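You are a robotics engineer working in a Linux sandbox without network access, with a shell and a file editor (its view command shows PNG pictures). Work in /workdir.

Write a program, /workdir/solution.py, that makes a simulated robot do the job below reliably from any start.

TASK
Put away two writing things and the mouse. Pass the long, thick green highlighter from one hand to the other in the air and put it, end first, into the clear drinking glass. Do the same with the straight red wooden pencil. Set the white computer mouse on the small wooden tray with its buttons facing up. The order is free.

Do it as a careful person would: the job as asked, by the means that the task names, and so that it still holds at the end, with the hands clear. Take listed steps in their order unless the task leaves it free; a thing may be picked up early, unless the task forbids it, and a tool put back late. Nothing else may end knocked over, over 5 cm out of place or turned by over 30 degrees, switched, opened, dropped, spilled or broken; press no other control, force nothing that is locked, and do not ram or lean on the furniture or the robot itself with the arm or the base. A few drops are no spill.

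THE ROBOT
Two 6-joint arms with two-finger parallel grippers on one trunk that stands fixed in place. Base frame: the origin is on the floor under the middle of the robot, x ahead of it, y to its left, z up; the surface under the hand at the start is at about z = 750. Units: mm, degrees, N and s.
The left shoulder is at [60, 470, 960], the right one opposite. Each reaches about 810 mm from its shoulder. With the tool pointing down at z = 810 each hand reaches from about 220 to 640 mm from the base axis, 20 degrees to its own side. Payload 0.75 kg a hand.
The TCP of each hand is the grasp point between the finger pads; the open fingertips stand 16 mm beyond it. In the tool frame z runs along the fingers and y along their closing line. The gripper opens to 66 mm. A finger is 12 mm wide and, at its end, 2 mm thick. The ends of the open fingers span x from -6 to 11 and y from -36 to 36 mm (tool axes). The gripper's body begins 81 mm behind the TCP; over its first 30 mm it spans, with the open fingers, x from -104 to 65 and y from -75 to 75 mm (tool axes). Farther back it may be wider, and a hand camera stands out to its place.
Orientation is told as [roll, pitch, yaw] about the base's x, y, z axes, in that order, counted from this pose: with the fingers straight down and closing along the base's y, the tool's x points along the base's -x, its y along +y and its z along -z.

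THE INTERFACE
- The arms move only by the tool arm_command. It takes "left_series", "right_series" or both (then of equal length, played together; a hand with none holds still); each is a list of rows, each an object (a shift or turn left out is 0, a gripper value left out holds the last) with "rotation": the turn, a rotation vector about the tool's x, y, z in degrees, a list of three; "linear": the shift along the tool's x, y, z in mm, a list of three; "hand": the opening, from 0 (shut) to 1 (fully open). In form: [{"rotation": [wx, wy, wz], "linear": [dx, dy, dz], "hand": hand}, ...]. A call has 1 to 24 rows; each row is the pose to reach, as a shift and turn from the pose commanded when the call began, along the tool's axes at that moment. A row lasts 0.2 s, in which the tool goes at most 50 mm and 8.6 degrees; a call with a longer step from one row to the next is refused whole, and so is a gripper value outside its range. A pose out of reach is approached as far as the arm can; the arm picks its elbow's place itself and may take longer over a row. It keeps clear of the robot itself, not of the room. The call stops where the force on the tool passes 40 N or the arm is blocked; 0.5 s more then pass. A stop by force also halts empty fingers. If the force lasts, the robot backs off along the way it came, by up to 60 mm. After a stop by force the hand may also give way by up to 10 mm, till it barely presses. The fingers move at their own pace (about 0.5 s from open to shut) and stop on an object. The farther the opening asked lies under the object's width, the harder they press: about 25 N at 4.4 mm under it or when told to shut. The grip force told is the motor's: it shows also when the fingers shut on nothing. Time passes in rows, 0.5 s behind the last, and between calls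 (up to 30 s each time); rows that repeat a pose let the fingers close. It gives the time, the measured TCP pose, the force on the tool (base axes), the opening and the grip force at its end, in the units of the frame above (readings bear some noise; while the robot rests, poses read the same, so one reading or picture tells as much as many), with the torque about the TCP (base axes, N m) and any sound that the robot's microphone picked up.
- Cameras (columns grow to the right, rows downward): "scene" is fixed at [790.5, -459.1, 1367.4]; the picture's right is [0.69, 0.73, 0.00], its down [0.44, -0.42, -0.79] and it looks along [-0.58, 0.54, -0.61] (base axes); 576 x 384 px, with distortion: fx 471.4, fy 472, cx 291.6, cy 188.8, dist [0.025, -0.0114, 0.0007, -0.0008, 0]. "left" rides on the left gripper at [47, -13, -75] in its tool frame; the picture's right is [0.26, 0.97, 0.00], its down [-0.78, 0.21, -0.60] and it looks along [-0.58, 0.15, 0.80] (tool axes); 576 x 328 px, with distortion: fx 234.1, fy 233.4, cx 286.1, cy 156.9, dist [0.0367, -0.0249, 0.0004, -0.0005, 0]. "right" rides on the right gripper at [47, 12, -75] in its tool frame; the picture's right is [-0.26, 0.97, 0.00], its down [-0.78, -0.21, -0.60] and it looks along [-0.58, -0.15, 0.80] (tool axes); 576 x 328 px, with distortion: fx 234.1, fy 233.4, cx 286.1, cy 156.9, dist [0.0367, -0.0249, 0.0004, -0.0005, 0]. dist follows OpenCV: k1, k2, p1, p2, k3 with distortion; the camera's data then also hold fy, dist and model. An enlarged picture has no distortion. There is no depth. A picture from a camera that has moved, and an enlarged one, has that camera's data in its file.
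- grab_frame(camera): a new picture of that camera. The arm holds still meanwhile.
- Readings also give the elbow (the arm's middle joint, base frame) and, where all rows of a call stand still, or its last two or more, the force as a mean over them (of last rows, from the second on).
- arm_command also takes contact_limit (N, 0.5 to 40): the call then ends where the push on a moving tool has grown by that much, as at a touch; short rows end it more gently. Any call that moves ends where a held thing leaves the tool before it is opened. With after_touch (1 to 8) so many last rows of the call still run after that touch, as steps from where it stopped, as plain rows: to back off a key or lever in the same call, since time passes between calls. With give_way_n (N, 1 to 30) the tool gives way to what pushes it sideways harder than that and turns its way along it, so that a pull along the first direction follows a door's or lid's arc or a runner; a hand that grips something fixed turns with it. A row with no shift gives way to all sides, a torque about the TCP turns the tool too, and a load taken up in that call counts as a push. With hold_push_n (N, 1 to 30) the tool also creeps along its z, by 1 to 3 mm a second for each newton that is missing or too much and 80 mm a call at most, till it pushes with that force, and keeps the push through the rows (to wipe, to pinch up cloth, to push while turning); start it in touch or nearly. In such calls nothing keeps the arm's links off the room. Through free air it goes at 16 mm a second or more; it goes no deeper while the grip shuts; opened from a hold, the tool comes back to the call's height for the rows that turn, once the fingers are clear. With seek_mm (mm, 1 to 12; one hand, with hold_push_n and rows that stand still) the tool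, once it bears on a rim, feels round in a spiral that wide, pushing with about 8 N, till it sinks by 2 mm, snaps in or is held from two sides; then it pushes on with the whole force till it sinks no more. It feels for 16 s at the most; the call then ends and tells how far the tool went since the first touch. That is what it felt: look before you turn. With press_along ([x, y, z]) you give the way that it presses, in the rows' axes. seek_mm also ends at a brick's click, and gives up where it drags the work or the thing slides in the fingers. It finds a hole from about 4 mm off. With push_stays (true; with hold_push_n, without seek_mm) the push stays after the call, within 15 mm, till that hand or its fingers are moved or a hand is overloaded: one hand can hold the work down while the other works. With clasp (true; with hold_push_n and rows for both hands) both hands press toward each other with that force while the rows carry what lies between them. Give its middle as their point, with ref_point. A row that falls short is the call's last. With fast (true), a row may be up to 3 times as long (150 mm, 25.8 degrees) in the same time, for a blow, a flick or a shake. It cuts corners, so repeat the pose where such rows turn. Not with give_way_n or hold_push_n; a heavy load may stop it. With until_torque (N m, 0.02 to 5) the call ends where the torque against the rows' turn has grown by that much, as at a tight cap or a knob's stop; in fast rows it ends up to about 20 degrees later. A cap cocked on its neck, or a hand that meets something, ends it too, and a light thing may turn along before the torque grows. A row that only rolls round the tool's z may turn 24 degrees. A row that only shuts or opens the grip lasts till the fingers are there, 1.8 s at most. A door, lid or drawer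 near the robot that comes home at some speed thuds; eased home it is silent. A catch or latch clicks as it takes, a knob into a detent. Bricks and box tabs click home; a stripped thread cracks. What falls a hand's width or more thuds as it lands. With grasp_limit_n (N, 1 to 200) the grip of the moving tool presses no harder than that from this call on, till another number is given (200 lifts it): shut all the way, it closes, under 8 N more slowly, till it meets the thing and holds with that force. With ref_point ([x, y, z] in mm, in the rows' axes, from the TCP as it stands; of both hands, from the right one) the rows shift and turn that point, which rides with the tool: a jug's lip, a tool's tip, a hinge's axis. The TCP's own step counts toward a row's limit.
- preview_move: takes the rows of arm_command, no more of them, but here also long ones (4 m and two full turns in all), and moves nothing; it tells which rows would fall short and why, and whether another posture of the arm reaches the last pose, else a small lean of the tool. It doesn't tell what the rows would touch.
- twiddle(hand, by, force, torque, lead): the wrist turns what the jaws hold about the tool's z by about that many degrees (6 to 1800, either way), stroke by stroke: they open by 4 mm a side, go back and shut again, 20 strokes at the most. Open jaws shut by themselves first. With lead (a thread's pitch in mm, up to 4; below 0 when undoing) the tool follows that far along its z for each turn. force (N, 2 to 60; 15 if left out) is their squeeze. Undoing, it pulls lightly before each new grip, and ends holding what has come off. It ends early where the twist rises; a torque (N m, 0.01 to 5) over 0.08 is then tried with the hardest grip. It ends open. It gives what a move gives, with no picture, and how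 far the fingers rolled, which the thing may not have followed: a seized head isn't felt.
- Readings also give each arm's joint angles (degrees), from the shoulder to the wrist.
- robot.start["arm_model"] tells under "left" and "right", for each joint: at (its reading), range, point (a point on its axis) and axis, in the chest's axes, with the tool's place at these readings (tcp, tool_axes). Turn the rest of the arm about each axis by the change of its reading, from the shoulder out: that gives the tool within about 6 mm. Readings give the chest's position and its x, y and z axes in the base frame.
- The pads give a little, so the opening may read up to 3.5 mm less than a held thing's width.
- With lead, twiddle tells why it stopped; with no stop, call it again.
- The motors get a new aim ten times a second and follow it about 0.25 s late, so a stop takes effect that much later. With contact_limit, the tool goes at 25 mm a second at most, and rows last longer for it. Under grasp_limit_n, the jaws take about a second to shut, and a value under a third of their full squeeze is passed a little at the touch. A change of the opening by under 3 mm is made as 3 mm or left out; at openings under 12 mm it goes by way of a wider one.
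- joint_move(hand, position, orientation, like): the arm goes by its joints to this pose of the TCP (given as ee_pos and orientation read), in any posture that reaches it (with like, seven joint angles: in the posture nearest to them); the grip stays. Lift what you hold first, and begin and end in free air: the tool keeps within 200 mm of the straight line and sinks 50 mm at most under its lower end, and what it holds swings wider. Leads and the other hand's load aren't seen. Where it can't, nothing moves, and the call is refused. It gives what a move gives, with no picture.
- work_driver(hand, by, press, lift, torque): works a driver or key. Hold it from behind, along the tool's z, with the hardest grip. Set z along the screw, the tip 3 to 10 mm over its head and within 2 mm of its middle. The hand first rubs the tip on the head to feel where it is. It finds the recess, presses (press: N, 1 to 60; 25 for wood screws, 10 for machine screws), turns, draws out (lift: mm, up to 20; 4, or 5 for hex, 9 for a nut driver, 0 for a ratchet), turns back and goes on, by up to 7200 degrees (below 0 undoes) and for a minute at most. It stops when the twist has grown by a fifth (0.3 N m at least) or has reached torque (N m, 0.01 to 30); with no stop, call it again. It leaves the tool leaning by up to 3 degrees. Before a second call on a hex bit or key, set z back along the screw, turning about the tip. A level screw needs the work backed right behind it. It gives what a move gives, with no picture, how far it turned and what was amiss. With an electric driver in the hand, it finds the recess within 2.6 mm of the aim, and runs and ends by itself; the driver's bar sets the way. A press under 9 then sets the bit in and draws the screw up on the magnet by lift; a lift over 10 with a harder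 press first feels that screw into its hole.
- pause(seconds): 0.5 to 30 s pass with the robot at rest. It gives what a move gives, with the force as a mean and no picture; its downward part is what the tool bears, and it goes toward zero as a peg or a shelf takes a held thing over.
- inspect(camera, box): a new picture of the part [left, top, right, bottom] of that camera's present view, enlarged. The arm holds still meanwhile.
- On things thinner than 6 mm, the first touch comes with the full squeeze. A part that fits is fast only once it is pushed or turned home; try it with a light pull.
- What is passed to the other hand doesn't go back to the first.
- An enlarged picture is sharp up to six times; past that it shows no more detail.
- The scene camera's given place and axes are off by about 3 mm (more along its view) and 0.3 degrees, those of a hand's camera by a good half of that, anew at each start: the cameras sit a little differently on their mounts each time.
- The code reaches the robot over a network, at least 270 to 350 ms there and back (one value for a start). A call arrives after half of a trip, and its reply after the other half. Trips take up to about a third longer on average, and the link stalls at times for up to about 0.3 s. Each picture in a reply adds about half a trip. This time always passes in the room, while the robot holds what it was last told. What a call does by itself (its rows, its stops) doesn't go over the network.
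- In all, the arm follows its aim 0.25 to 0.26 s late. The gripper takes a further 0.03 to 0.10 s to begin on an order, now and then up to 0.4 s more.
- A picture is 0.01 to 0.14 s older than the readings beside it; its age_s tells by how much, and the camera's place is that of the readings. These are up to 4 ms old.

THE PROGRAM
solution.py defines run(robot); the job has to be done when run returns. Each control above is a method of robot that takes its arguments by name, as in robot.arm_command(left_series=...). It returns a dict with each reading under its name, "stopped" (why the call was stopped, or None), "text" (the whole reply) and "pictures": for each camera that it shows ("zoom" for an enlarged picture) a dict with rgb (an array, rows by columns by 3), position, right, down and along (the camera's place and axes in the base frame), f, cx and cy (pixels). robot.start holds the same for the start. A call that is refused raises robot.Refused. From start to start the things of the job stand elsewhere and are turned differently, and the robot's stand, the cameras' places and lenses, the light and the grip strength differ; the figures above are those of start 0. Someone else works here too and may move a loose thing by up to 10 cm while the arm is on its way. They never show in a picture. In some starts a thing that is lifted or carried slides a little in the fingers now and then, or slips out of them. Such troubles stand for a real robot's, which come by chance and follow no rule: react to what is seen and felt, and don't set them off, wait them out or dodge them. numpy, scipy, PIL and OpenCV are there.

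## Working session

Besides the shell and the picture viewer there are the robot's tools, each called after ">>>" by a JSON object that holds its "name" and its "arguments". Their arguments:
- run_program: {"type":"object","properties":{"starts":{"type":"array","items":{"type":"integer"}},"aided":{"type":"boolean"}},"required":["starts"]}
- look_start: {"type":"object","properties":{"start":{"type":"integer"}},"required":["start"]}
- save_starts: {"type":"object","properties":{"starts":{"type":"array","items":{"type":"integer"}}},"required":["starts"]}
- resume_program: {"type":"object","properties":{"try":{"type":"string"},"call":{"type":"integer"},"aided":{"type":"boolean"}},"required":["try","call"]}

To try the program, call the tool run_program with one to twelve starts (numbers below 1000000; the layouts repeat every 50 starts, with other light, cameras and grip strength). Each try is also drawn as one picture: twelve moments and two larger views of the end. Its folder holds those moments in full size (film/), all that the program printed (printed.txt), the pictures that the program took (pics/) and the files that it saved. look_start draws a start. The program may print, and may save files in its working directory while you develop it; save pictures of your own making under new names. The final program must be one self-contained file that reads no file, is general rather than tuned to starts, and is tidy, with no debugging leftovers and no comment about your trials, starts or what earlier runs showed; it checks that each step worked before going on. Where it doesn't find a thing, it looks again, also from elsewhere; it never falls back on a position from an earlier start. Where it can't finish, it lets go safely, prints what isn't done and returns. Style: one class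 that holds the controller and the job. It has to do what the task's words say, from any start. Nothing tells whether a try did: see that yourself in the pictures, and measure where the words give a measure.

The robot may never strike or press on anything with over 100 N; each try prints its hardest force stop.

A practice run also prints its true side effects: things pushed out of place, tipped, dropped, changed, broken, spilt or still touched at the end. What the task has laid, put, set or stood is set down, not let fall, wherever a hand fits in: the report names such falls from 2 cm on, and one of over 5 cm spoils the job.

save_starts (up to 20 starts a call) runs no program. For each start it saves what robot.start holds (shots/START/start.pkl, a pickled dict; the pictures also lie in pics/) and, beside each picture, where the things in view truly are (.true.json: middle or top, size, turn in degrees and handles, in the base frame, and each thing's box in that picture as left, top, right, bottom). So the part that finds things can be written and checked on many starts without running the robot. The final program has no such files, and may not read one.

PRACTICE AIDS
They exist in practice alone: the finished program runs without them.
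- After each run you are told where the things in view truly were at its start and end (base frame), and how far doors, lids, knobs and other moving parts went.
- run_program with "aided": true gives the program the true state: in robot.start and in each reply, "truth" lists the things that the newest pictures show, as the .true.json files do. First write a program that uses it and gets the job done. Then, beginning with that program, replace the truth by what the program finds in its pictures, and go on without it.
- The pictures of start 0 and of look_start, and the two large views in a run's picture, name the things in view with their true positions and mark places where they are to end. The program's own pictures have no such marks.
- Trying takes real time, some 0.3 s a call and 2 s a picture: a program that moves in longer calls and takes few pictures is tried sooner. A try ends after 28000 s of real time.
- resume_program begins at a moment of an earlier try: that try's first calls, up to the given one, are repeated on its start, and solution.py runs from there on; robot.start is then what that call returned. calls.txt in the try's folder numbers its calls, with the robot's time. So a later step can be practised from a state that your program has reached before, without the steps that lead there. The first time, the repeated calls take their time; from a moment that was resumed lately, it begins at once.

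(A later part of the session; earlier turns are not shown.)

```bash
cd /workdir && cat src/e_moving.py
```

```text
    # ------------------------------------------------------------ planning moves

    def posture(self, hand, pose, near=None):
        """The joint readings at which the tool truly has this pose, or None where the arm can't take it well."""
        arm, offsets = self.arms[hand], self.mean[self.slots[hand, "joints"]]
        pose = pose @ inv(nudge(self.mean[self.slots[hand, "play"]]))
        wrist = place(pose, place(inv(arm.home), arm.points[4])) - arm.shoulder
        if not 170 < norm(wrist) < norm(np.diff(arm.points[[1, 2, 4]], axis=0), axis=1).sum():
            return None
        if near is None:
            seed = np.array([arm.zero[0], 30, 80, 0, 70, 0.0])
            seed[0] += arm.axes[0, 2] * (heading(wrist) - heading(arm.points[4] - arm.shoulder))
            twist = self.chain(hand, seed)[0][:3, :3].T @ pose[:3, :3]
            seed[5] = (arm.axes[5] @ arm.home[:3, 2]) * heading([twist[0, 0] + twist[1, 1], twist[1, 0] - twist[0, 1]])
        q = self.invert(hand, pose, seed if near is None else near + offsets)
        if q is None:
            return None
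        q = (q - offsets + 180) % 360 - 180
        within = (q > arm.limits[0] + 4).all() and (q < arm.limits[1] - 4).all()
        return q if within and q[2] > 27 and q[4] > 14 and abs(q[3]) < 130 else None

    @staticmethod
    def strain(q):
        """A cost for a stretched elbow, a straight wrist and joints near their ends."""
        if q is None:
            return np.inf
        return np.clip([(50 - q[2]) / 15, (40 - q[4]) / 12, (abs(q[5]) - 130) / 15, (abs(q[3]) - 70) / 25], 0, None).sum()

    def obstacles(self, hand, but=(), other_q=None):
        """Points of all that this hand has to keep clear of."""
        things = [place(self.pose(name), THINGS[name].cloud) for name in self.anchors
                  if name not in but and self.holder(name) != hand]
        if other(hand) not in but:
            q = self.arms[other(hand)].q if other_q is None else other_q
            things += [place(pose, body.cloud) for pose, body in self.solids(other(hand), q, self.width(other(hand)))]
        return np.vstack([FAR_CLUTTER, *things])

    def clearance(self, hand, q, obstacles, width=None):
        """The gap between the arm with its load and the obstacles, and their height over the table."""
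        parts = self.solids(hand, q, self.width(hand) if width is None else width)
        gap = min(outside(body, place(inv(pose), obstacles)).min() for pose, body in parts)
        points = [place(pose, body.corners) for pose, body in parts]
        if self.load(hand):
            points.append(place(parts[2][0] @ self.in_tool(self.load(hand)), THINGS[self.load(hand)].cloud))
            gap = min(gap, cdist(points[-1], obstacles).min())
        return np.array([gap, np.vstack(points)[:, 2].min() - TABLE])

    def cost(self, hand, pose, obstacles, width=None, least_gap=8):
        """How awkward and how tight a pose is; infinite where it can't be taken."""
        q = self.posture(hand, pose)
        if q is None:
            return np.inf
        gap, height = self.clearance(hand, q, obstacles, width)
        return self.strain(q) + max(0, least_gap + 15 - gap) / 5 if gap > least_gap and height > -4 else np.inf

    @staticmethod
    def cheapest(options, further_cost):
        """Of (cost, option) pairs, the option with the lowest total cost, or None."""
        best, lowest = None, np.inf
        for cost, option in sorted(options, key=lambda pair: pair[0]):
            if cost >= lowest:
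                break
            total = cost + further_cost(option)
            if total < lowest:
                best, lowest = option, total
        return best

    def straight(self, hand, start, end, pace):
        """Postures along the tool's straight line, gathering and losing speed gently; None if it can't be kept."""
        first, last = self.chain(hand, start)[0], self.chain(hand, end)[0]
        steps = 1 + int(max(norm(last[:3, 3] - first[:3, 3]) / pace, norm(end - start) / 6))
        path = []
        for share in (1 - np.cos(np.linspace(0, np.pi, steps + 1)[1:])) / 2:
            blend = start + share * (end - start)
            pose = frame(first[:3, 3] + share * (last[:3, 3] - first[:3, 3]), self.chain(hand, blend)[0][:3, :3])
            q = self.invert(hand, pose, blend)
            if q is None or q[4] < min(12, start[4] - 2) or np.abs(q - blend).max() > 45:
                return None
            path.append(q)
        return path

    def detours(self, hand, start, end):
        """Lists of postures to pass on the way: none, then round by the side, then over the top."""
        yield []
        middle = self.chain(hand, (start + end) / 2)[0]
        middle[:3, 3] = (self.chain(hand, start)[0] + self.chain(hand, end)[0])[:3, 3] / 2
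        for shift in itertools.product((-50, -100, 50), (0, -60, 60), [0]):
            via = self.invert(hand, frame(shift) @ middle, (start + end) / 2)
            if via is not None and self.load(hand) == "mouse":
                yield [via]
        for angle in (6, 12, 20, 30):
            start_up, end_up = (q + [0, -angle, 0, 0, min(angle, 118 - q[4]), 0] for q in (start, end))
            yield from ([end_up], [start_up], [start_up, end_up])

    # ------------------------------------------------------------ moving

    def lag(self, hand, q, drive):
        """How far each joint's aim has to lead it against friction; drive is -1 to 1, the way it is to go."""
        tool, screws, _ = self.chain(hand, q)
        lever = np.degrees(screws[2, 1] + np.cross(screws[3:, 1], place(tool, (0, 0, -120)))[2])
        ahead = np.array([0.2, -0.15, 0.2, 0.3, 0.37, 0.27])
        back = np.array([-0.23, 0.0054 * lever, -1.05, -0.22, -0.37, -0.33])
        return (ahead + back) / 2 + drive * (ahead - back) / 2

    def send(self, hand, aims):
        """Commands the tool through these poses. After a stop, the pose last commanded is no longer known."""
        arm = self.arms[hand]
        sure = arm.command is not None
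        last = arm.command if sure else self.chain(hand, arm.q + self.lag(hand, arm.q, 0))[0]
        poses = [last]
        for aim in aims:
            start, step = poses[-1], between(poses[-1], aim)
            pieces = 1 + int(max(norm(step[:3]) / 45, norm(step[3:]) / 6.8))
            poses += [start @ nudge(step * (k + 1) / pieces) for k in range(pieces)]
        for first in range(1, len(poses), 20):
            steps = [between(poses[first - 1], pose) for pose in poses[first:first + 20]]
            rows = [{"linear": step[:3].tolist(), "rotation": step[3:].tolist()} for step in steps]
            arm.command = None
            reply = self.note(self.robot.arm_command(**{hand + "_series": rows}))
            self.check_grip(hand)
            if reply["stopped"]:
                raise RuntimeError(f"the {hand} arm was stopped: {reply['stopped']}")
        arm.command = poses[-1] if sure else None

    def follow(self, hand, path):
        """Moves the joints along a path, with aims that make up for their friction."""
        arm, aims = self.arms[hand], []
        for index, q in enumerate(path):
            change = path[min(index + 1, len(path) - 1)] - (path[index - 1] if index else arm.q)
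            arm.drive = np.where(np.abs(change) > 0.1, np.sign(change), arm.drive)
            aims.append(self.chain(hand, q + self.lag(hand, q, arm.drive))[0])
        arm.trim = np.zeros(6)
        self.send(hand, aims + aims[-1:])

    def settle(self, hand, pose, tolerance):
        """Corrects what friction has left over, till the tool is within the tolerance or no longer gains."""
        arm = self.arms[hand]
        for _ in range(5):
            goal, miss = self.posture(hand, pose, arm.q), between(self.pose(hand), pose)
            if goal is None or (norm(miss[:3]) < tolerance and norm(miss[3:]) < 0.8 * tolerance):
                return
            error = goal - arm.q
            drive = np.where(np.abs(error) > [0.05, 0.07, 0.08, 0.12, 0.12, 0.25], np.sign(error), 0)
            arm.trim = np.where(drive == arm.drive, arm.trim + error.clip(-0.6, 0.6), 0) * np.abs(drive)
            arm.drive = drive
            self.send(hand, [self.chain(hand, goal + self.lag(hand, goal, drive) + arm.trim)[0]] * 2)

    def slide(self, hand, pose, tolerance=None, pace=8):
        """A short, slow, straight move near things."""
        arm = self.arms[hand]
        goal = self.posture(hand, pose, arm.q)
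        path = None if goal is None or np.abs(goal - arm.q).max() > 60 else self.straight(hand, arm.q, goal, pace)
        if path is None:
            raise RuntimeError(f"the {hand} hand can't get there in a straight line")
        self.follow(hand, path)
        if tolerance:
            self.settle(hand, pose, tolerance)

    def jump(self, hand, q):
        """A move by the joints in free air, after which the commanded pose is known."""
        arm = self.arms[hand]
        aim = self.chain(hand, q + self.lag(hand, q, 0))[0]
        angles = Rotation.from_matrix(aim[:3, :3] @ DOWN).as_euler("xyz", degrees=True)
        reply = self.note(self.robot.joint_move(hand=hand, position=aim[:3, 3].tolist(), orientation=angles.tolist(),
                                                like=np.insert(q, 2, 0).tolist()))
        arm.command, arm.drive = None if reply["stopped"] else aim, np.zeros(6)

    def travel(self, hand, pose, but=()):
        """Goes to a pose by a way that keeps clear of the things, the table and the other arm."""
        arm, goal = self.arms[hand], self.posture(hand, pose)
        if goal is None:
            raise RuntimeError(f"the {hand} hand can't reach the place")
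        if arm.command is None:
            self.jump(hand, arm.q)
        obstacles = self.obstacles(hand, but)
        needed = np.min([(20, 60), *(self.clearance(hand, q, obstacles) for q in (arm.q, goal))], 0) - 3
        for vias in self.detours(hand, arm.q, goal):
            stops = [arm.q, *vias, goal]
            legs = [self.straight(hand, a, b, 18 if self.load(hand) else 26) for a, b in zip(stops, stops[1:])]
            if all(legs) and all((self.clearance(hand, q, obstacles) > needed).all() for q in sum(legs, [])):
                return self.follow(hand, sum(legs, []))
        raise RuntimeError(f"the {hand} hand has no clear way")

    def grip(self, hand, width):
        rows = [{"hand": float(np.clip(width / FULL_OPENING, 0, 1))}] * 3
        self.note(self.robot.arm_command(**{hand + "_series": rows}))

    def grips(self, hand, name):
        return -5.5 < self.width(hand) - THINGS[name].girth < 3

    def check_grip(self, hand):
        name = self.load(hand)
        if name and not self.grips(hand, name):
            del self.anchors[name]
            raise RuntimeError(f"the {name} has left the {hand} hand")

    def parking(self, hand):
        return frame(self.arms[hand].shoulder + [240, 0, 120], DOWN)

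    def park(self, hand):
        if norm(self.spot(hand) - self.parking(hand)[:3, 3]) > 40:
            self.travel(hand, self.parking(hand))

    def withdraw(self, hand, height):
        """Raises the hand straight up, as far of this height as the arm can."""
        arm = self.arms[hand]
        self.follow(hand, self.straight(hand, arm.q, self.lifted(hand, height), 10) or [arm.q])

    def lifted(self, hand, height):
        arm = self.arms[hand]
        q = self.posture(hand, raised(self.pose(hand), height), arm.q)
        return arm.q + np.array([0, -1, 0, 0, 1, 0]) * height / 9 if q is None else q
```

```bash
cd /workdir && cat src/f_seeing.py src/g_job.py dev/tail.py
```

```text
    # ------------------------------------------------------------ seeing

    def picture(self, camera, box=None):
        if box is None:
            view = develop(self.robot.grab_frame(camera=camera)["pictures"][camera])
        else:
            view = develop(self.robot.inspect(camera=camera, box=box)["pictures"]["zoom"])
        view.camera = camera
        if camera in HANDS:
            self.note_pose(camera, view.pose @ inv(self.arms[camera].mount), self.arms[camera].q)
        return view

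    def close_up(self, point, radius=110):
        """An enlarged picture of the scene round a point; the whole scene where the point lies outside it."""
        seen = place(inv(self.overview.pose), point)
        middle, half = pixels(self.overview, seen), radius * self.overview.focal / max(seen[2], 100)
        box = np.clip([middle - half, middle + half], 0, self.overview.size - 1).astype(int)
        return self.picture("scene", box.ravel().tolist() if (box[1] - box[0]).min() > 20 else None)

    def view_of(self, camera, name):
        return self.close_up(self.spot(name) + [0, 0, 50 * (name == "glass")]) if camera == "scene" else self.picture(camera)

    def confirm(self, names, cameras):
        """Looks at the named things with each camera in turn. Returns the things that were seen where expected."""
        seen = set()
        for camera in cameras:
            seen.update(self.absorb(self.view_of(camera, names[0]), self.anchors))
        return seen & set(names)

    def in_sight(self, view, name):
        """The share of a thing that lies in the picture and is not hidden."""
        camera = self.locate_camera(view, self.mean)[0]
        points = place(self.pose(name), GLASS_RIM if name == "glass" else THINGS[name].cloud)
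        inside = (np.abs(pixels(view, place(inv(camera), points)) - view.size / 2) < view.size / 2).all(1)
        return np.mean(inside & ~self.hidden(view.camera, camera[:3, 3], name, points))

    def adopt(self, view, name, guesses, spread, least_sight=0.7):
        """Tries each guessed pose against a picture and keeps the best, if the picture bears it out."""
        before = self.mean.copy(), self.cov.copy(), dict(self.anchors)
        best, highest = None, 0
        for guess in guesses:
            self.lay(name, guess, spread)
            fit = self.match(view, [name])
            if fit.support.get(name, 0) > 0.72 and fit.score > highest and self.in_sight(view, name) > least_sight:
                best, highest = (fit, guess), fit.score
        if best is None:
            self.mean, self.cov, self.anchors = before
            return False
        self.lay(name, best[1], spread)
        self.mean, self.cov = best[0].mean, (best[0].cov + best[0].cov.T) / 2
        return True

    def search(self, view, name):
        """Looks for a thing anywhere on the table in this picture."""
        for guess in patches(view, self.locate_camera(view, self.mean)[0], THINGS[name]):
            near = self.close_up(guess[:3, 3] + [0, 0, THINGS[name].patch[1]]) if view.camera == "scene" else view
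            turns = (0,) if name in ("glass", "tray") else (0, 180)
            if self.adopt(near, name, [guess @ frame(axes=turn(0, 0, angle)) for angle in turns], LYING):
                return True
        return False

    def viewpoint(self, hand, target, azimuth, elevation, distance, spin=0):
        """A tool pose whose camera sees the target just beyond the fingertips, looking down along the azimuth."""
        sight = np.array([-0.3, 0, 0.954])
        axes = turn(0, 0, azimuth) @ turn(0, elevation - 72.5, 0) @ DOWN @ turn(*sight * spin)
        return frame(target - axes @ (self.arms[hand].mount[:3, 3] + sight * distance), axes)

    def survey(self, hand, target, aside=0, elevation=70, distance=300, spin=0):
        """Takes a picture of a place on the table with a hand's camera, from as near this angle as the arm gets."""
        obstacles, outward = self.obstacles(hand), target - self.arms[hand].shoulder
        options = []
        for back, lower, further in itertools.product(range(0, 300, 50), (0, 12), (0, 60)):
            pose = self.viewpoint(hand, target - back * direction(heading(outward)), heading(outward) + aside,
                                  elevation - lower, distance + further, spin)
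            options.append((back / 40 + lower / 8 + further / 40, raised(pose, max(0, TABLE + 150 - pose[2, 3]))))
        pose = self.cheapest(options, lambda pose: self.cost(hand, pose, obstacles, least_gap=30))
        if pose is not None:
            self.travel(hand, pose)
        return self.picture(hand)

    def watch(self, hand, name, points):
        """Brings a free hand's camera to where it sees these points past the other hand."""
        obstacles, target = self.obstacles(hand), points.mean(0)
        options = []
        for aside, elevation, distance in itertools.product((0, -25, 25, -50, 50), (60, 47, 36), (230, 300, 400)):
            pose = self.viewpoint(hand, target, heading(target - self.arms[hand].shoulder) + aside, elevation, distance)
            covered = self.hidden(hand, place(pose, self.arms[hand].mount[:3, 3]), name, points).mean()
            options.append((10 * covered + distance / 100 + abs(elevation - 50) / 15 + abs(aside) / 60, pose))
        pose = self.cheapest(options, lambda pose: self.cost(hand, pose, obstacles, least_gap=45))
        if pose is not None:
            self.travel(hand, pose)

    def find(self, name):
        """Makes sure where a loose thing is: where it was last seen, anywhere in the scene, or from the hands."""
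        last = self.spot(name) if name in self.anchors else None
        if last is not None:
            self.loosen(name, NUDGED)
            view = self.view_of("scene", name)
            if name in self.absorb(view, self.anchors) and self.in_sight(view, name) > 0.6:
                return
            del self.anchors[name]
        if self.search(self.picture("scene"), name):
            return
        free = [hand for hand in HANDS if not self.load(hand)]
        for hand in free:
            self.park(hand)
        if self.search(self.picture("scene"), name):
            return
        places = [np.array([x, y, TABLE]) for x in (470, 330) for y in (0, 160, -160, 320, -320)]
        if last is not None:
            places = [last] + sorted(places, key=lambda place_: norm(place_ - last))
        for target in places + [target + [70, 80, 0] for target in places]:
            hand = min(free, key=lambda hand: norm(self.arms[hand].shoulder - target))
            self.park(other(hand)) if other(hand) in free else None
            self.grip(hand, FULL_OPENING)
            view = self.survey(hand, target, distance=340)
            self.absorb(view, self.anchors)
            if self.search(view, name):
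                return
        raise RuntimeError(f"the {name} is nowhere to be seen")

    def prepare(self):
        """Maps the things with the scene camera, then finds each arm's offsets by looking at them from all sides."""
        for hand in HANDS:
            self.jump(hand, self.posture(hand, self.parking(hand)))
        scene = self.picture("scene")
        for name in THINGS:
            self.search(scene, name)
        for hand, side in zip(HANDS, (1, -1)):
            shoulder = self.arms[hand].shoulder
            nearest = sorted((self.spot(name) for name in self.anchors), key=lambda spot: norm(spot - shoulder))
            target = np.mean(nearest[:3] or [[400, 150 * side, TABLE]], 0)
            for aside, elevation, distance, spin in ((0, 75, 360, 0), (10, 80, 290, 70), (-35, 52, 300, 20),
                                                     (0, 88, 260, -20), (35, 52, 300, -30), (0, 70, 280, -80)):
                view = self.survey(hand, target, aside * side, elevation, distance, spin * side)
                self.absorb(view, [*self.anchors, hand])
            self.park(hand)
        for name in THINGS:
            self.find(name)

    def work(self):
        self.prepare()


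def run(robot):
    DeskTidier(robot).work()


# ======== development only ========
import pickle, time, traceback
np.set_printoptions(suppress=True, precision=1, linewidth=220)
_NAME={'highlighter':'highlighter','pencil':'pencil','drinking glass':'glass','computer mouse':'mouse','wooden tray':'tray'}
class _Tap:
    def __init__(s, r): s.r=r; s.start=r.start; s.Refused=r.Refused; s.n=0; s.log=[('start',{},r.start)]; s.truth={}; s.t=0
    def __getattr__(s, k):
        def f(**kw):
            s.n+=1; rep=getattr(s.r,k)(**kw); s.t=rep.get('time',s.t)
            s.log.append((k,kw,{a:b for a,b in rep.items() if a!='pictures'}))
            for t in rep.get('truth') or []:
                if t['name'] in _NAME: s.truth[_NAME[t['name']]]=t
            if rep.get('stopped'): _say('STOP',rep['stopped'])
            return rep
        return f
_L=open('dbg.txt','w'); _S=Record(tap=None,depth=0)
def _say(*a): print('[%d %.0fs]'%(_S.tap.n,_S.tap.t),*a,file=_L,flush=True)
def _wrap(name, after):
    if not hasattr(DeskTidier,name): return
    f=getattr(DeskTidier,name)
    def g(self,*a,**k):
        t=time.process_time()
        try: r=f(self,*a,**k)
        except Exception as e: _say('  !!',name,[x for x in a if isinstance(x,str)],e); raise
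        after(self,r,time.process_time()-t,*a,**k); return r
    setattr(DeskTidier,name,g)
def _moved(tag):
    def g(s,r,t,hand,pose,*a,**k):
        _say(tag,hand,pose[:3,3],'miss',(s.spot(hand)-pose[:3,3]),between(pose,s.pose(hand))[3:],'q',s.arms[hand].q.round().astype(int),'w',s.width(hand),'F',s.reading[hand+'_ft_force'],'cpu %.1f'%t)
    return g
for _n in ('travel','slide'): _wrap(_n,_moved(_n))
_wrap('send',lambda s,r,t,hand,aims: None)
_wrap('grip',lambda s,r,t,h,w:_say('grip',h,w,'->',s.width(h),s.reading[h+'_grip_force']))
_develop=develop
def develop(p):
    v=_develop(p); v.rgb=p['rgb']; v.first=None
    if p.get('dist') is not None: v.rgb=cv2.undistort(p['rgb'],np.array([[v.focal[0],0,v.centre[0]],[0,v.focal[1],v.centre[1]],[0,0,1]]),np.array(p['dist']))
    return v
def _matched(s,f,t,v,names):
    if v.first is None or (len(names)==1 and f.score>v.first.score):
        v.first=f; im=v.rgb[:,:,::-1].copy()
        for e in f.edges:
            for u,q in zip(e.where,e.quality): cv2.circle(im,(int(u[0]*8),int(u[1]*8)),6,(255,255,0) if q>.3 else (0,0,255),-1,cv2.LINE_AA,3)
        cv2.imwrite('fit_%03d.jpg'%_S.tap.n,im)
_wrap('match',_matched)
_absorb=DeskTidier.absorb
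def absorb(s,v,names):
    names=list(names); rel=lambda n:place(inv(s.pose(v.camera)) if v.camera in HANDS else np.eye(4),s.spot(n))
    b={n:rel(n) for n in names if n not in HANDS}; v.first=None; r=_absorb(s,v,names); f=v.first
    _say('  see',v.camera,'sur %.0f'%f.surprise if f else '',' '.join('%s %.2f%s'%(n[:4],x,'' if n in HANDS else str(rel(n)-b[n]) if n in r else ' REJ') for n,x in sorted(f.support.items())) if f else '')
    return r
DeskTidier.absorb=absorb
_wrap('adopt',lambda s,r,t,v,n,g,*a,**k:_say('  adopt',n,v.camera,r,g[0][:3,3],'sup %.2f'%v.first.support.get(n,0),(s.spot(n),s.pose(n)[:3,0].round(2).tolist()) if r else ''))
_wrap('prepare',lambda s,r,t:_say('CAL',[(s.mean[s.slots[h,'joints']],s.mean[s.slots[h,'lens']][:3]) for h in HANDS],{n[:4]:s.spot(n)[:2] for n in s.anchors},'cpu %.0f'%t))
for _n in ('pick','hand_over','insert','set_down','recover','find'):
    _wrap(_n,lambda s,r,t,*a,_n=_n,**k:_say('DONE',_n,[x for x in a if isinstance(x,str)],'cpu %.0f'%t))
_wrap('attach',lambda s,r,t,n,h,*a:_say('  attach',n,h,s.in_tool(n)[:3,3],s.in_tool(n)[:3,0].round(2).tolist()))
def run(robot):
    _S.tap=_Tap(robot)
    try:
        job=DeskTidier(_S.tap); job.work()
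    except Exception:
        _say(traceback.format_exc()); print(traceback.format_exc()[-600:])
    pickle.dump(_S.tap.log,open('log.pkl','wb'))
```

```bash
cd /workdir && for s in 2 9 18; do echo == $s; cat runs/008_start$s/dbg.txt | cut -c1-230; done; ls runs/008_start2
```

```text
== 2
[4 4s]   adopt highlighter scene False [408.  288.  758.5] sup 0.00 
[5 4s]   adopt highlighter scene False [376.  230.  758.5] sup 0.35 
[6 4s]   adopt highlighter scene False [ 602.  -240.   758.5] sup 0.33 
[7 4s]   adopt highlighter scene False [692.   26.  758.5] sup 0.00 
[8 4s]   adopt pencil scene False [344. 180. 754.] sup 1.00 
[9 4s]   adopt pencil scene False [302. 184. 754.] sup 0.57 
[10 4s]   adopt pencil scene False [386. 178. 754.] sup 0.64 
[11 4s]   adopt pencil scene False [260. 186. 754.] sup 0.46 
[12 4s]   adopt mouse scene True [458.  84. 750.] sup 0.98 (array([457.6,  84.9, 750. ]), [-1.0, 0.08, -0.0])
[13 4s]   adopt tray scene True [ 342. -196.  750.] sup 1.00 (array([ 342.3, -198.5,  750. ]), [0.65, 0.76, 0.0])
[14 4s]   adopt glass scene False [ 724. -222.  750.] sup 0.00 
[15 4s]   adopt glass scene True [502. -48. 750.] sup 0.92 (array([500.1, -45.8, 750. ]), [1.0, -0.0, 0.0])
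[16 17s] travel left [ 383.5   39.7 1004.1] miss [-1.4 -0.9 -0.3] [0.1 0.2 0.1] q [53 31 56  0 84 -2] w 66.1 F [-15.0, 21.6, -9.1] cpu 0.0
[17 17s]   see left sur 4 glas 0.88[ 1.6 16.   2. ] left 0.95 mous 0.99[ 2.  13.9 -0.7] tray 1.00[-0.7 16.7 13.9]
[18 22s] travel left [380.5 -24.2 946.4] miss [ 0.  -2.4 -0.9] [-0.1 -0.3 -0. ] q [ 65  46  45 -24  81 -44] w 66.1 F [-4.7, 12.2, 0.0] cpu 0.0
[19 22s]   see left sur 3 glas 1.00[-0.1  2.  -2.1] left 0.88 tray 1.00[-0.7  2.5 -0.9]
[20 26s] travel left [436.9  58.6 934.2] miss [0.7 0.9 0.5] [-0.   0.1  0.1] q [ 45  30  74   9  57 -67] w 66.1 F [17.5, -19.2, 0.7] cpu 0.0
[21 26s]   see left sur 2 glas 0.92[-1.  -0.2 -0.5] left 0.92 tray 1.00[-0.6 -0.7 -0.5]
[23 33s] travel left [368.6  72.4 924.2] miss [ 1.1 -0.3 -0.1] [-0.3  0.  -0. ] q [ 52  46  46   1 103  18] w 66.1 F [-3.5, 6.0, 0.8] cpu 0.0
[24 33s]   see left sur 1 glas 0.92[ 0.9  0.  -0.3] left 1.00 mous 0.94[ 1.   0.  -0.2]
[25 38s] travel left [326.5   9.1 926.4] miss [-1.1 -0.1  0.3] [0.  0.1 0.1] q [ 65  24  86 -16  48  79] w 66.1 F [10.2, -20.4, -0.7] cpu 0.0
[26 38s]   see left sur 3 glas 0.86[ 0.4  1.4 -0.2] left 1.00 mous 0.89[ 0.6  1.6 -0.7]
[27 41s] travel left [409.8  22.2 929. ] miss [ 0.   0.4 -0.7] [-0.2 -0.1  0.1] q [46 36 65 18 67 63] w 66.1 F [-18.1, 17.1, -4.0] cpu 0.0
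[28 41s]   see left sur 1 glas 1.00[0.4 0.3 0.8] left 0.99 mous 0.94[0.3 0.3 0.6]
[29 47s] travel left [ 300.2  470.  1080.1] miss [0.5 1.  1.6] [-0.1 -0.1 -0. ] q [  1 -22 108  -4  94   2] w 66.1 F [3.0, -0.6, -7.3] cpu 0.0
[30 51s] travel right [ 408.9  -98.4 1020.5] miss [ 0.4  0.5 -0. ] [-0.1  0.1 -0.2] q [ 47  36  44   0 103  -2] w 66.1 F [-14.6, -16.4, -7.8] cpu 0.0
[31 51s]   see right sur 6 glas 1.00[-3.1 13.8  6.5] mous 1.00[ 7.7 19.4  3.3] righ 0.89
[32 56s] travel right [409.2 -50.4 954.3] miss [-0.8 -0.9 -3.6] [-0.2  0.2 -0.3] q [ 55  43  47 -15  91 -57] w 66.1 F [3.1, 3.3, 5.9] cpu 0.0
[33 56s]   see right sur 6 glas 0.97[-1.2 -2.5 -3.4] mous 0.82[-1.6 -3.  -2.2] righ 1.00
[34 61s] travel right [ 423.1 -164.9  934.3] miss [ 0.2 -1.6  0.6] [ 0.1 -0.1 -0.2] q [ 35  14  99  16  48 -80] w 66.1 F [13.7, 9.4, -0.3] cpu 0.0
[35 61s]   see right sur 4 glas 0.73[-3.1 -1.  -0.2] mous 0.89[-3.3 -0.8 -0.7] righ 0.99 tray 1.00[-3.1 -1.6 -0.7]
[36 66s] travel right [429.6 -85.5 922.9] miss [ 1.6  0.8 -1.2] [ 0.4  0.  -0. ] q [44 43 51  6 89 10] w 66.1 F [-17.4, -17.9, -4.6] cpu 0.0
[37 66s]   see right sur 1 glas 1.00[ 0.7  0.3 -0.3] righ 1.00 tray 1.00[ 0.8  0.1 -0.4]
[38 72s] travel right [ 319.3 -102.5  926.9] miss [-0.2 -0.4  1. ] [ 0.1  0.1 -0. ] q [ 59  10 108 -14  41  77] w 66.1 F [8.5, 12.2, -1.7] cpu 0.0
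[39 72s]   see right sur 3 glas 0.70[-0.9 -1.1  1. ] mous 0.94[-1.2 -1.1  1.4] righ 0.99 tray 1.00[-0.6 -0.5  0.6]
[40 76s] travel right [ 401.  -124.8  929.6] miss [1.6 0.4 0.8] [-0.   0.1 -0.3] q [37 21 91 25 58 50] w 66.1 F [-12.6, -7.7, -1.7] cpu 0.0
[41 76s]   see right sur 3 glas 1.00[ 0.2 -0.4  1.1] mous 1.00[ 0.  -0.2  1.3] righ 0.99 tray 1.00[ 0.9 -0.1  0.8]
[42 81s] travel right [ 300.  -470.  1080.1] miss [-0.4 -0.5  2.4] [ 0.1 -0.6  0.3] q [  0 -22 108   1  94  -4] w 66.1 F [1.8, 1.1, -7.1] cpu 0.0
[44 81s]   adopt highlighter scene False [402.  288.  758.5] sup 0.00 
[45 81s]   adopt highlighter scene False [372.  228.  758.5] sup 0.35 
[46 81s]   adopt highlighter scene False [ 598.  -238.   758.5] sup 0.22 
[47 81s]   adopt highlighter scene False [ 590.  -194.   758.5] sup 0.14 
[49 81s]   adopt highlighter scene False [406.  286.  758.5] sup 0.00 
[50 81s]   adopt highlighter scene False [372.  228.  758.5] sup 0.39 
[51 81s]   adopt highlighter scene False [ 596.  -224.   758.5] sup 0.26 
[52 81s]   adopt highlighter scene False [ 638.  -192.   758.5] sup 0.16 
[53 88s] grip left 66.0 -> 66.1 0.2
[54 93s] travel left [404.   95.6 996.1] miss [-0.7 -0.  -1.5] [0.3 0.  0. ] q [49 30 60 -3 88  0] w 66.1 F [-15.0, 17.9, -7.9] cpu 0.0
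[55 93s]   see left sur 2 glas 0.82[ 0.4 -0.8  0.4] mous 1.00[ 0.5 -1.   0.4]
[55 93s]   adopt highlighter left False [ 584.  -236.   758.5] sup 0.00 
[55 93s]   adopt highlighter left False [ 624.  -178.   758.5] sup 0.00 
[55 93s]   adopt highlighter left False [ 632.  -226.   758.5] sup 0.00 
[55 93s]   adopt highlighter left False [ 576.  -184.   758.5] sup 0.00 
[56 96s] grip left 66.0 -> 66.1 0.1
[57 98s] travel left [425.7 210.  996.1] miss [1.3 0.5 0.1] [-0.2  0.1  0.3] q [37 17 80 -4 81  0] w 66.1 F [17.4, -13.9, 4.6] cpu 0.0
[58 98s]   see left sur 4 mous 1.00[ 1.  -1.8  0. ]
[58 98s]   adopt highlighter left False [676.   68.  758.5] sup 0.00 
[58 98s]   adopt highlighter left False [732.   68.  758.5] sup 0.00 
[58 98s]   adopt highlighter left False [674.    8.  758.5] sup 0.00 
[58 98s]   adopt highlighter left False [726.    8.  758.5] sup 0.00 
[59 102s] travel left [ 300.2  470.  1080.1] miss [-2.  -1.3  0.1] [0.4 0.4 0.3] q [  1 -22 109  -3  94   2] w 66.1 F [11.1, -2.1, 4.6] cpu 0.0
[60 104s] grip right 66.0 -> 66.1 0.2
[61 107s] travel right [ 425.1 -209.5  996.4] miss [1.5 1.2 1.8] [-0.   0.1 -0. ] q [35 17 79  1 81 -6] w 66.1 F [-13.9, -10.1, -5.2] cpu 0.0
[62 107s]   see right sur 1 glas 1.00[0.4 0.5 0. ] tray 1.00[ 0.3 -0.   0.1]
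[62 107s]   adopt highlighter right False [ 580.  -200.   758.5] sup 0.00 
[62 107s]   adopt highlighter right False [ 632.  -206.   758.5] sup 0.00 
[62 107s]   adopt highlighter right False [ 622.  -158.   758.5] sup 0.00 
[62 107s]   adopt highlighter right False [ 588.  -242.   758.5] sup 0.00 
[63 112s] travel right [ 300.  -470.  1080.1] miss [-1.4  1.5 -1. ] [-0.4  0.3 -0.1] q [  0 -22 109   1  94  -5] w 66.1 F [9.3, 0.9, 3.9] cpu 0.0
[64 113s] grip left 66.0 -> 66.1 0.1
[65 116s] travel left [413.  354.8 996.1] miss [ 2.1 -0.   1.6] [-0.3 -0.3  0. ] q [ 19   2 100  -4  76   0] w 66.1 F [-14.3, 6.1, -3.3] cpu 0.0
[66 116s]   see left sur 1 mous 1.00[ 0.8 -0.9 -0.2]
[66 116s]   adopt highlighter left True [404.  284.  758.5] sup 0.99 (array([404. , 283.9, 758.5]), [0.46, 0.89, -0.0])
[66 116s] DONE find ['highlighter'] cpu 4
[68 116s]   adopt pencil scene True [340. 178. 754.] sup 1.00 (array([332.3, 178.8, 754. ]), [1.0, -0.07, -0.0])
[68 116s] DONE find ['pencil'] cpu 0
[69 116s]   see scene sur 4 high 1.00[-1.5  0.  -0. ] mous 0.96[-0.2  0.5  0. ] penc 1.00[-0.2  0.7 -0. ]
[69 116s] DONE find ['mouse'] cpu 0
[70 116s]   see scene sur 0 tray 1.00[-0.2  0.  -0. ]
[70 116s] DONE find ['tray'] cpu 0
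[71 116s]   see scene sur 0 glas 0.91[ 0.   0.1 -0. ] mous 0.93[ 0. -0.  0.] tray 1.00[-0.  -0.1 -0. ]
[71 116s] DONE find ['glass'] cpu 0
[71 116s] CAL [(array([-1.2, -0.3,  0.1,  3.5, -0. , -1.8]), array([ 1. , -1. , -1.8])), (array([ 0.1, -0.5,  0.2, -0.7,  0.2,  4.4]), array([-0.2,  0.5, -4.9]))] {'mous': array([456.8,  84.2]), 'tray': array([ 342.1, -199.2]), 'g
== 9
[4 4s]   adopt highlighter scene True [522.  188.  758.5] sup 0.99 (array([522.2, 184.7, 758.5]), [0.1, 1.0, 0.0])
[5 4s]   adopt pencil scene True [436. 156. 754.] sup 1.00 (array([437.6, 151.8, 754. ]), [-0.35, 0.94, 0.0])
[6 4s]   adopt mouse scene True [504. -94. 750.] sup 0.98 (array([507.9, -94.2, 750. ]), [-0.86, -0.51, 0.0])
[7 4s]   adopt tray scene True [ 392. -242.  750.] sup 1.00 (array([ 392.2, -241.5,  750. ]), [0.56, 0.83, -0.0])
[8 4s]   adopt glass scene True [ 528. -284.  750.] sup 0.99 (array([ 529.9, -285.7,  750. ]), [1.0, -0.0, 0.0])
[9 12s] travel left [ 422.7  158.5 1024.3] miss [ 1.2  0.4 -0.1] [-0.3 -0.   0.1] q [41 27 59  0 97 -2] w 66.0 F [-16.7, 14.2, -8.5] cpu 0.0
[10 12s]   see left sur 3 high 0.99[-18.2   7.6  -1.4] left 0.91 mous 1.00[-11.4   2.    1.9] penc 0.95[-16.    9.    2.4]
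[11 17s] travel left [429.  110.3 958.3] miss [-1.  -1.1 -2. ] [0.1 0.1 0.3] q [ 52  35  60 -19  85 -50] w 66.0 F [1.6, -3.6, 5.3] cpu 0.0
[12 17s]   see left sur 14 high 1.00[-2.   3.5 -3.8] left 1.00 mous 0.96[-2.8  6.1 -0.4] penc 1.00[-3.1  4.  -2.3] tray 1.00[-4.4  7.4  2.8]
[13 21s] travel left [467.9 192.  938. ] miss [ 1.   0.5 -0.2] [ 0. -0. -0.] q [ 31  19  91  12  50 -73] w 66.0 F [16.3, -11.0, -0.9] cpu 0.0
[14 21s]   see left sur 5 high 1.00[ 0.1 -1.9 -0.3] left 0.97 mous 0.74[ 0.2 -0.5  0.3] penc 0.88[-0.2 -1.7  0.2] tray 1.00[0.1 0.  1.3]
[16 28s] travel left [481.4 114.1 926.7] miss [ 0.9 -0.9 -0.8] [-0.3  0.   0.1] q [40 49 39  3 93 15] w 66.0 F [-22.0, 19.9, -4.3] cpu 0.0
[17 28s]   see left sur 3 high 0.99[-1.2  0.2 -1.3] left 0.97 penc 1.00[-1.3  0.1 -1.2]
[18 33s] travel left [369.6 119.  930.2] miss [ 0.1  0.6 -0.1] [-0.1  0.1  0.1] q [ 54  13 103 -17  42  80] w 66.0 F [10.6, -14.3, -1.1] cpu 0.0
[19 33s]   see left sur 5 high 0.97[-0.4  2.1  1.3] left 1.00 mous 0.97[-0.4  2.5  2.4] penc 1.00[-0.5  2.   1.1]
[20 37s] travel left [448.3 149.4 933.2] miss [1.  0.3 0.1] [-0.1  0.   0. ] q [33 24 85 20 59 56] w 66.0 F [-15.1, 9.3, -2.7] cpu 0.0
[21 37s]   see left sur 2 high 0.99[0.8 0.6 0.3] left 0.95 penc 1.00[0.8 0.3 0.4]
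[22 42s] travel left [ 300.   470.2 1079.9] miss [0.3 1.3 0.7] [-0.2 -0.3 -0.3] q [  1 -22 108  -3  92   0] w 66.0 F [5.1, -1.0, -5.6] cpu 0.0
[23 45s] travel right [ 444.7 -250.1 1020.6] miss [ 0.3 -0.6  1.7] [-0.2  0.  -0.3] q [30 19 72  0 92 -2] w 66.0 F [-16.7, -9.5, -6.9] cpu 0.0
[24 45s]   see right sur 10 glas 0.82[-23.8  19.8   2.1] mous 0.58 REJ righ 0.92 tray 1.00[-22.2  18.2   2.3]
[25 50s] travel right [ 458.7 -204.1  954.3] miss [-0.1  0.5 -1.9] [ 0.   0.2 -0. ] q [ 41  27  74 -15  78 -47] w 66.0 F [4.3, 1.9, 5.7] cpu 0.0
[26 50s]   see right sur 10 glas 0.71[-1.3  1.4 -0.4] high 0.97[ 0.8  3.8 -8.9] mous 0.95[-0.4  2.4 -3.8] penc 1.00[ 1.2  3.7 -7.8] righ 1.00 tray 1.00[ 0.2  1.6 -0.4]
[27 54s] travel right [ 438.8 -317.8  934.5] miss [-0.6  0.  -0.5] [ 0.   0.1 -0.1] q [ 16   2 116  20  41 -80] w 66.0 F [15.1, 5.4, -0.2] cpu 0.0
[28 54s]   see right sur 9 glas 0.91[ 0.4 -2.5 -3.1] high 0.97[ 1.1 -2.7 -2.8] mous 0.93[ 0.8 -2.4 -2.8] penc 1.00[ 1.2 -2.5 -1.9] righ 1.00 tray 1.00[ 1.  -2.  -1.7]
[30 62s] travel right [ 499.6 -224.9  924.5] miss [0.9 0.4 0.4] [ 0.2 -0.2 -0. ] q [27 45 48  8 98 14] w 66.0 F [-23.3, -12.4, -4.9] cpu 0.0
[31 62s]   see right sur 2 glas 0.96[ 0.4 -0.6  1.1] mous 1.00[ 0.5 -0.6  1. ] righ 0.99 tray 1.00[ 0.4 -0.8  1.1]
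[33 69s] travel right [ 357.7 -228.4  927. ] miss [-1.  -0.3 -1.8] [ 0.   0.2 -0.1] q [ 44  -2 124 -14  34  85] w 66.0 F [11.8, 11.6, -1.2] cpu 0.0
[34 69s]   see right sur 6 glas 0.67[-1.1  1.3 -1.8] mous 0.87[-1.2  1.4 -2.1] righ 1.00 tray 1.00[-0.8  1.2 -1.5]
[35 73s] travel right [ 429.5 -273.5  929.6] miss [ 0.9 -0.8  2.6] [-0.2 -0.3 -0.2] q [ 18   8 109  28  49  48] w 66.0 F [-12.9, -3.0, -0.4] cpu 0.0
[36 73s]   see right sur 2 glas 0.71[-0.  -1.4  0. ] mous 1.00[-0.2 -1.2  0.2] righ 0.98 tray 1.00[ 0.  -1.2  0.2]
[37 77s] travel right [ 300.  -469.8 1079.9] miss [ 0.3 -1.8  0.4] [-0.  -0.2  0.1] q [ -1 -23 110   3  89  -2] w 66.0 F [3.2, 1.4, -7.4] cpu 0.0
[38 77s]   see scene sur 0 high 0.99[ 0.2 -0.1 -0. ] penc 1.00[-0.1 -0.  -0. ]
[38 77s] DONE find ['highlighter'] cpu 0
[39 77s]   see scene sur 0 high 0.99[-0.  -0.1 -0. ] penc 1.00[-0.2 -0.2 -0. ]
[39 77s] DONE find ['pencil'] cpu 0
[40 77s]   see scene sur 1 glas 1.00[ 0.1 -0.1 -0. ] mous 0.99[ 0.1 -0.1  0. ] tray 1.00[-0. -0.  0.]
[40 77s] DONE find ['mouse'] cpu 0
[41 77s]   see scene sur 0 glas 0.99[ 0.  -0.1 -0. ] mous 1.00[ 0.  -0.1 -0. ] tray 1.00[-0.1  0.1 -0. ]
[41 77s] DONE find ['tray'] cpu 0
[42 77s]   see scene sur 0 glas 0.99[ 0.  -0.1  0. ] tray 1.00[-0.  -0.1 -0. ]
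[42 77s] DONE find ['glass'] cpu 0
[42 77s] CAL [(array([-0.7, -0.5,  0.3,  2.8,  1.4,  0.8]), array([ 1.2, -1.3, -0.1])), (array([ 0.4,  0.5, -1. , -2.7,  4.5,  1.8]), array([ 0.3, -1.7, -2.2]))] {'high': array([517.9, 177. ]), 'penc': array([434. , 141.6]), 'mous
== 18
[4 4s]   adopt highlighter scene True [464.  238.  758.5] sup 0.99 (array([464.6, 238.6, 758.5]), [0.28, 0.96, -0.0])
[5 4s]   adopt pencil scene True [296. 100. 754.] sup 1.00 (array([299.8, 103.9, 754. ]), [-0.77, -0.63, 0.0])
[6 4s]   adopt mouse scene True [ 304. -150.  750.] sup 0.94 (array([ 303.9, -151.9,  750. ]), [-0.22, -0.98, -0.0])
[7 4s]   adopt tray scene True [ 352. -276.  750.] sup 0.96 (array([ 350.5, -276.8,  750. ]), [-0.98, 0.19, 0.0])
[8 4s]   adopt glass scene True [ 404. -156.  750.] sup 0.78 (array([ 404. , -153.5,  750. ]), [1.0, 0.01, -0.0])
[9 12s] travel left [ 337.8  109.3 1024.3] miss [ 1.2 -0.1  0.1] [-0.2 -0.   0.1] q [52 21 67  0 94 -2] w 65.9 F [-13.0, 17.6, -9.2] cpu 0.0
[10 12s]   see left sur 4 glas 1.00[  1.9 -11.    2.7] high 0.99[-17.1   6.3   3. ] left 0.91 penc 1.00[-3.3  6.2  4. ]
[11 17s] travel left [333.1  61.6 958. ] miss [ 1.  -0.7 -2.8] [0.3 0.1 0.2] q [ 62  30  69 -17  83 -52] w 65.9 F [0.9, -0.9, 5.5] cpu 0.0
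[12 17s]   see left sur 3 glas 0.94[1.9 1.3 1.1] left 0.90 mous 0.94[1.4 1.7 0.2] penc 1.00[ 1.1  0.5 -1.5] tray 0.97[1.9 2.1 1.4]
[13 21s] travel left [358.4 173.9 938.2] miss [0.1 0.5 1.1] [-0.  -0.2  0.2] q [ 38   6 110  17  47 -83] w 65.9 F [12.8, -11.5, 0.7] cpu 0.0
[14 21s]   see left sur 3 left 0.86 mous 1.00[-1.  -0.  -1.3] penc 1.00[-0.8 -0.6 -0.9] tray 1.00[-0.7  0.3 -1.4]
[16 28s] travel left [378.7  65.  928.2] miss [-0.7  0.  -1.3] [-0.2  0.  -0.2] q [ 49  50  38   5 107  12] w 65.9 F [-22.9, 26.5, -5.8] cpu 0.0
[17 28s]   see left sur 2 high 0.99[-0.7 -0.1 -0.9] left 0.99 penc 1.00[-1.1  0.  -0.7]
[19 35s] travel left [249.5 122.6 930.8] miss [0.2 0.  0.5] [-0.2 -0.1 -0.1] q [ 66   1 119 -16  40  81] w 65.9 F [7.2, -14.0, 0.1] cpu 0.0
[20 35s]   see left sur 2 glas 1.00[ 0.2  0.1 -1.6] high 0.97[-0.1  0.2  0.1] left 1.00 penc 0.90[-0.1  0.5 -0.6]
[21 39s] travel left [332.9 136.6 933.3] miss [1.7 0.8 0.3] [0.  0.1 0.2] q [ 40  11 104  25  55  47] w 65.9 F [-13.0, 9.3, -2.1] cpu 0.0
[22 39s]   see left sur 0 high 0.99[-0.  -0.2  0.2] left 1.00 penc 1.00[-0.1 -0.2  0.1]
[23 44s] travel left [ 300.1  470.1 1080. ] miss [-1.6 -1.   2.1] [ 0.1 -0.1 -0. ] q [  0 -22 108   0  94  -4] w 65.9 F [-0.7, -1.1, -10.1] cpu 0.0
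[24 47s] travel right [ 328.3 -237.6 1020.7] miss [1.3 1.4 2.9] [-0.1 -0.7 -0.1] q [41  1 96  0 85 -2] w 65.9 F [-8.7, -10.0, -4.7] cpu 0.0
[25 47s]   see right sur 6 glas 1.00[-7.7 -9.   1.5] mous 0.96[-8.4 -8.7  2.3] righ 0.93 tray 1.00[-7.8 -9.2  2.9]
[26 51s] travel right [ 333.  -189.7  954.5] miss [-1.  -1.4 -1.6] [-0.3  0.1 -0.6] q [ 53  11  99 -17  73 -44] w 65.9 F [-2.1, -2.2, 4.4] cpu 0.0
[27 51s]   see right sur 11 glas 0.95[-2.7 -3.4 -3. ] high 0.95[-3.3 -3.6 -1.2] mous 0.98[-3.9 -3.4 -2.1] penc 0.97[-3.9 -3.2 -0.3] righ 0.91 tray 1.00[-3.5 -3.5 -3.4]
[28 56s] travel right [ 336.2 -305.1  934.5] miss [-0.5 -0.3 -0.9] [-0.1  0.3 -0. ] q [ 22 -11 130  19  45 -86] w 65.9 F [11.5, 5.9, -0.2] cpu 0.0
[29 56s]   see right sur 4 glas 0.98[-1.7  1.8  0.8] high 0.92[-1.6  2.2  1.6] mous 0.89[-2.1  1.7  0.2] penc 0.67[-1.9  2.   0.5] righ 0.86 tray 1.00[-2.1  1.6  0.4]
[31 63s] travel right [ 377.  -201.9  924.7] miss [2.5 1.7 1. ] [ 0.  -0.1 -0.1] q [38 26 81  4 88 15] w 65.9 F [-13.8, -11.3, -2.1] cpu 0.0
[32 63s]   see right sur 4 glas 1.00[ 0.2  0.2 -0.5] mous 0.98[ 0.2  0.2 -0.5] righ 1.00 tray 1.00[ 0.4 -0.  -0.9]
[34 69s] travel right [ 238.6 -233.6  927.1] miss [-2.  -0.5 -0.2] [ 0.3 -0.2  0.1] q [ 62 -17 138 -21  40  96] w 65.9 F [6.7, 11.3, 0.9] cpu 0.0
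[35 69s]   see right sur 3 glas 1.00[-0.5 -0.8  1. ] mous 0.96[-0.7 -0.7  0.8] righ 1.00 tray 1.00[-0.5 -0.8  1.1]
[36 74s] travel right [ 318.  -263.4  929.7] miss [2.9 0.8 3.1] [-0.4 -0.2 -0.3] q [ 26  -6 126  27  52  45] w 65.9 F [-7.4, -2.1, 1.5] cpu 0.0
[37 74s]   see right sur 1 glas 1.00[ 0.2 -0.6 -0.2] mous 0.99[ 0.3 -0.6 -0. ] righ 1.00 tray 1.00[ 0.4 -0.8 -0.1]
[38 78s] travel right [ 299.9 -469.9 1080. ] miss [-1.8 -0.3  2.3] [-0.  -0.5 -0.2] q [  0 -23 109  -1  93   1] w 65.9 F [-8.9, 1.4, -9.1] cpu 0.0
[39 78s]   see scene sur 0 high 0.99[ 0.1 -0.   0. ] penc 1.00[-0.  -0.1 -0. ]
[39 78s] DONE find ['highlighter'] cpu 0
[40 78s]   see scene sur 0 mous 0.89[ 0. -0.  0.] penc 1.00[-0.  -0.1 -0. ]
[40 78s] DONE find ['pencil'] cpu 0
[41 78s]   see scene sur 0 glas 0.80[ 0.  -0.1  0. ] mous 0.95[ 0.1 -0.2  0. ] tray 0.95[ 0. -0.  0.]
[41 78s] DONE find ['mouse'] cpu 0
[42 78s]   see scene sur 0 glas 0.77[ 0. -0.  0.] mous 0.99[ 0.1 -0.  -0. ] tray 0.95[-0.   0.1  0. ]
[42 78s] DONE find ['tray'] cpu 0
[43 78s]   see scene sur 0 glas 0.78[-0.1  0.   0. ] mous 0.96[ 0. -0. -0.] tray 0.96[-0.  -0.1  0. ]
[43 78s] DONE find ['glass'] cpu 0
[43 78s] CAL [(array([ 0. , -0.5,  0.2, -0.1,  0.1,  3.9]), array([ 0.2, -0.7, -3.4])), (array([-0.3, -0.2, -0.1,  0.8,  0.4, -1. ]), array([-0.7, -1.4,  1.6]))] {'high': array([471.6, 238.3]), 'penc': array([308.5, 104.8]), 'mous
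calls.txt
dbg.txt
film
film.png
fit_004.jpg
fit_005.jpg
fit_006.jpg
fit_007.jpg
fit_008.jpg
fit_009.jpg
fit_010.jpg
fit_011.jpg
fit_012.jpg
fit_013.jpg
fit_014.jpg
fit_015.jpg
fit_017.jpg
fit_019.jpg
fit_021.jpg
fit_024.jpg
fit_026.jpg
fit_028.jpg
fit_031.jpg
fit_033.jpg
fit_035.jpg
fit_037.jpg
fit_039.jpg
fit_041.jpg
fit_044.jpg
fit_045.jpg
fit_046.jpg
fit_047.jpg
fit_049.jpg
fit_050.jpg
fit_051.jpg
fit_052.jpg
fit_055.jpg
fit_058.jpg
fit_062.jpg
fit_066.jpg
fit_068.jpg
fit_069.jpg
fit_070.jpg
fit_071.jpg
log.pkl
pics
printed.txt
solution.py
```

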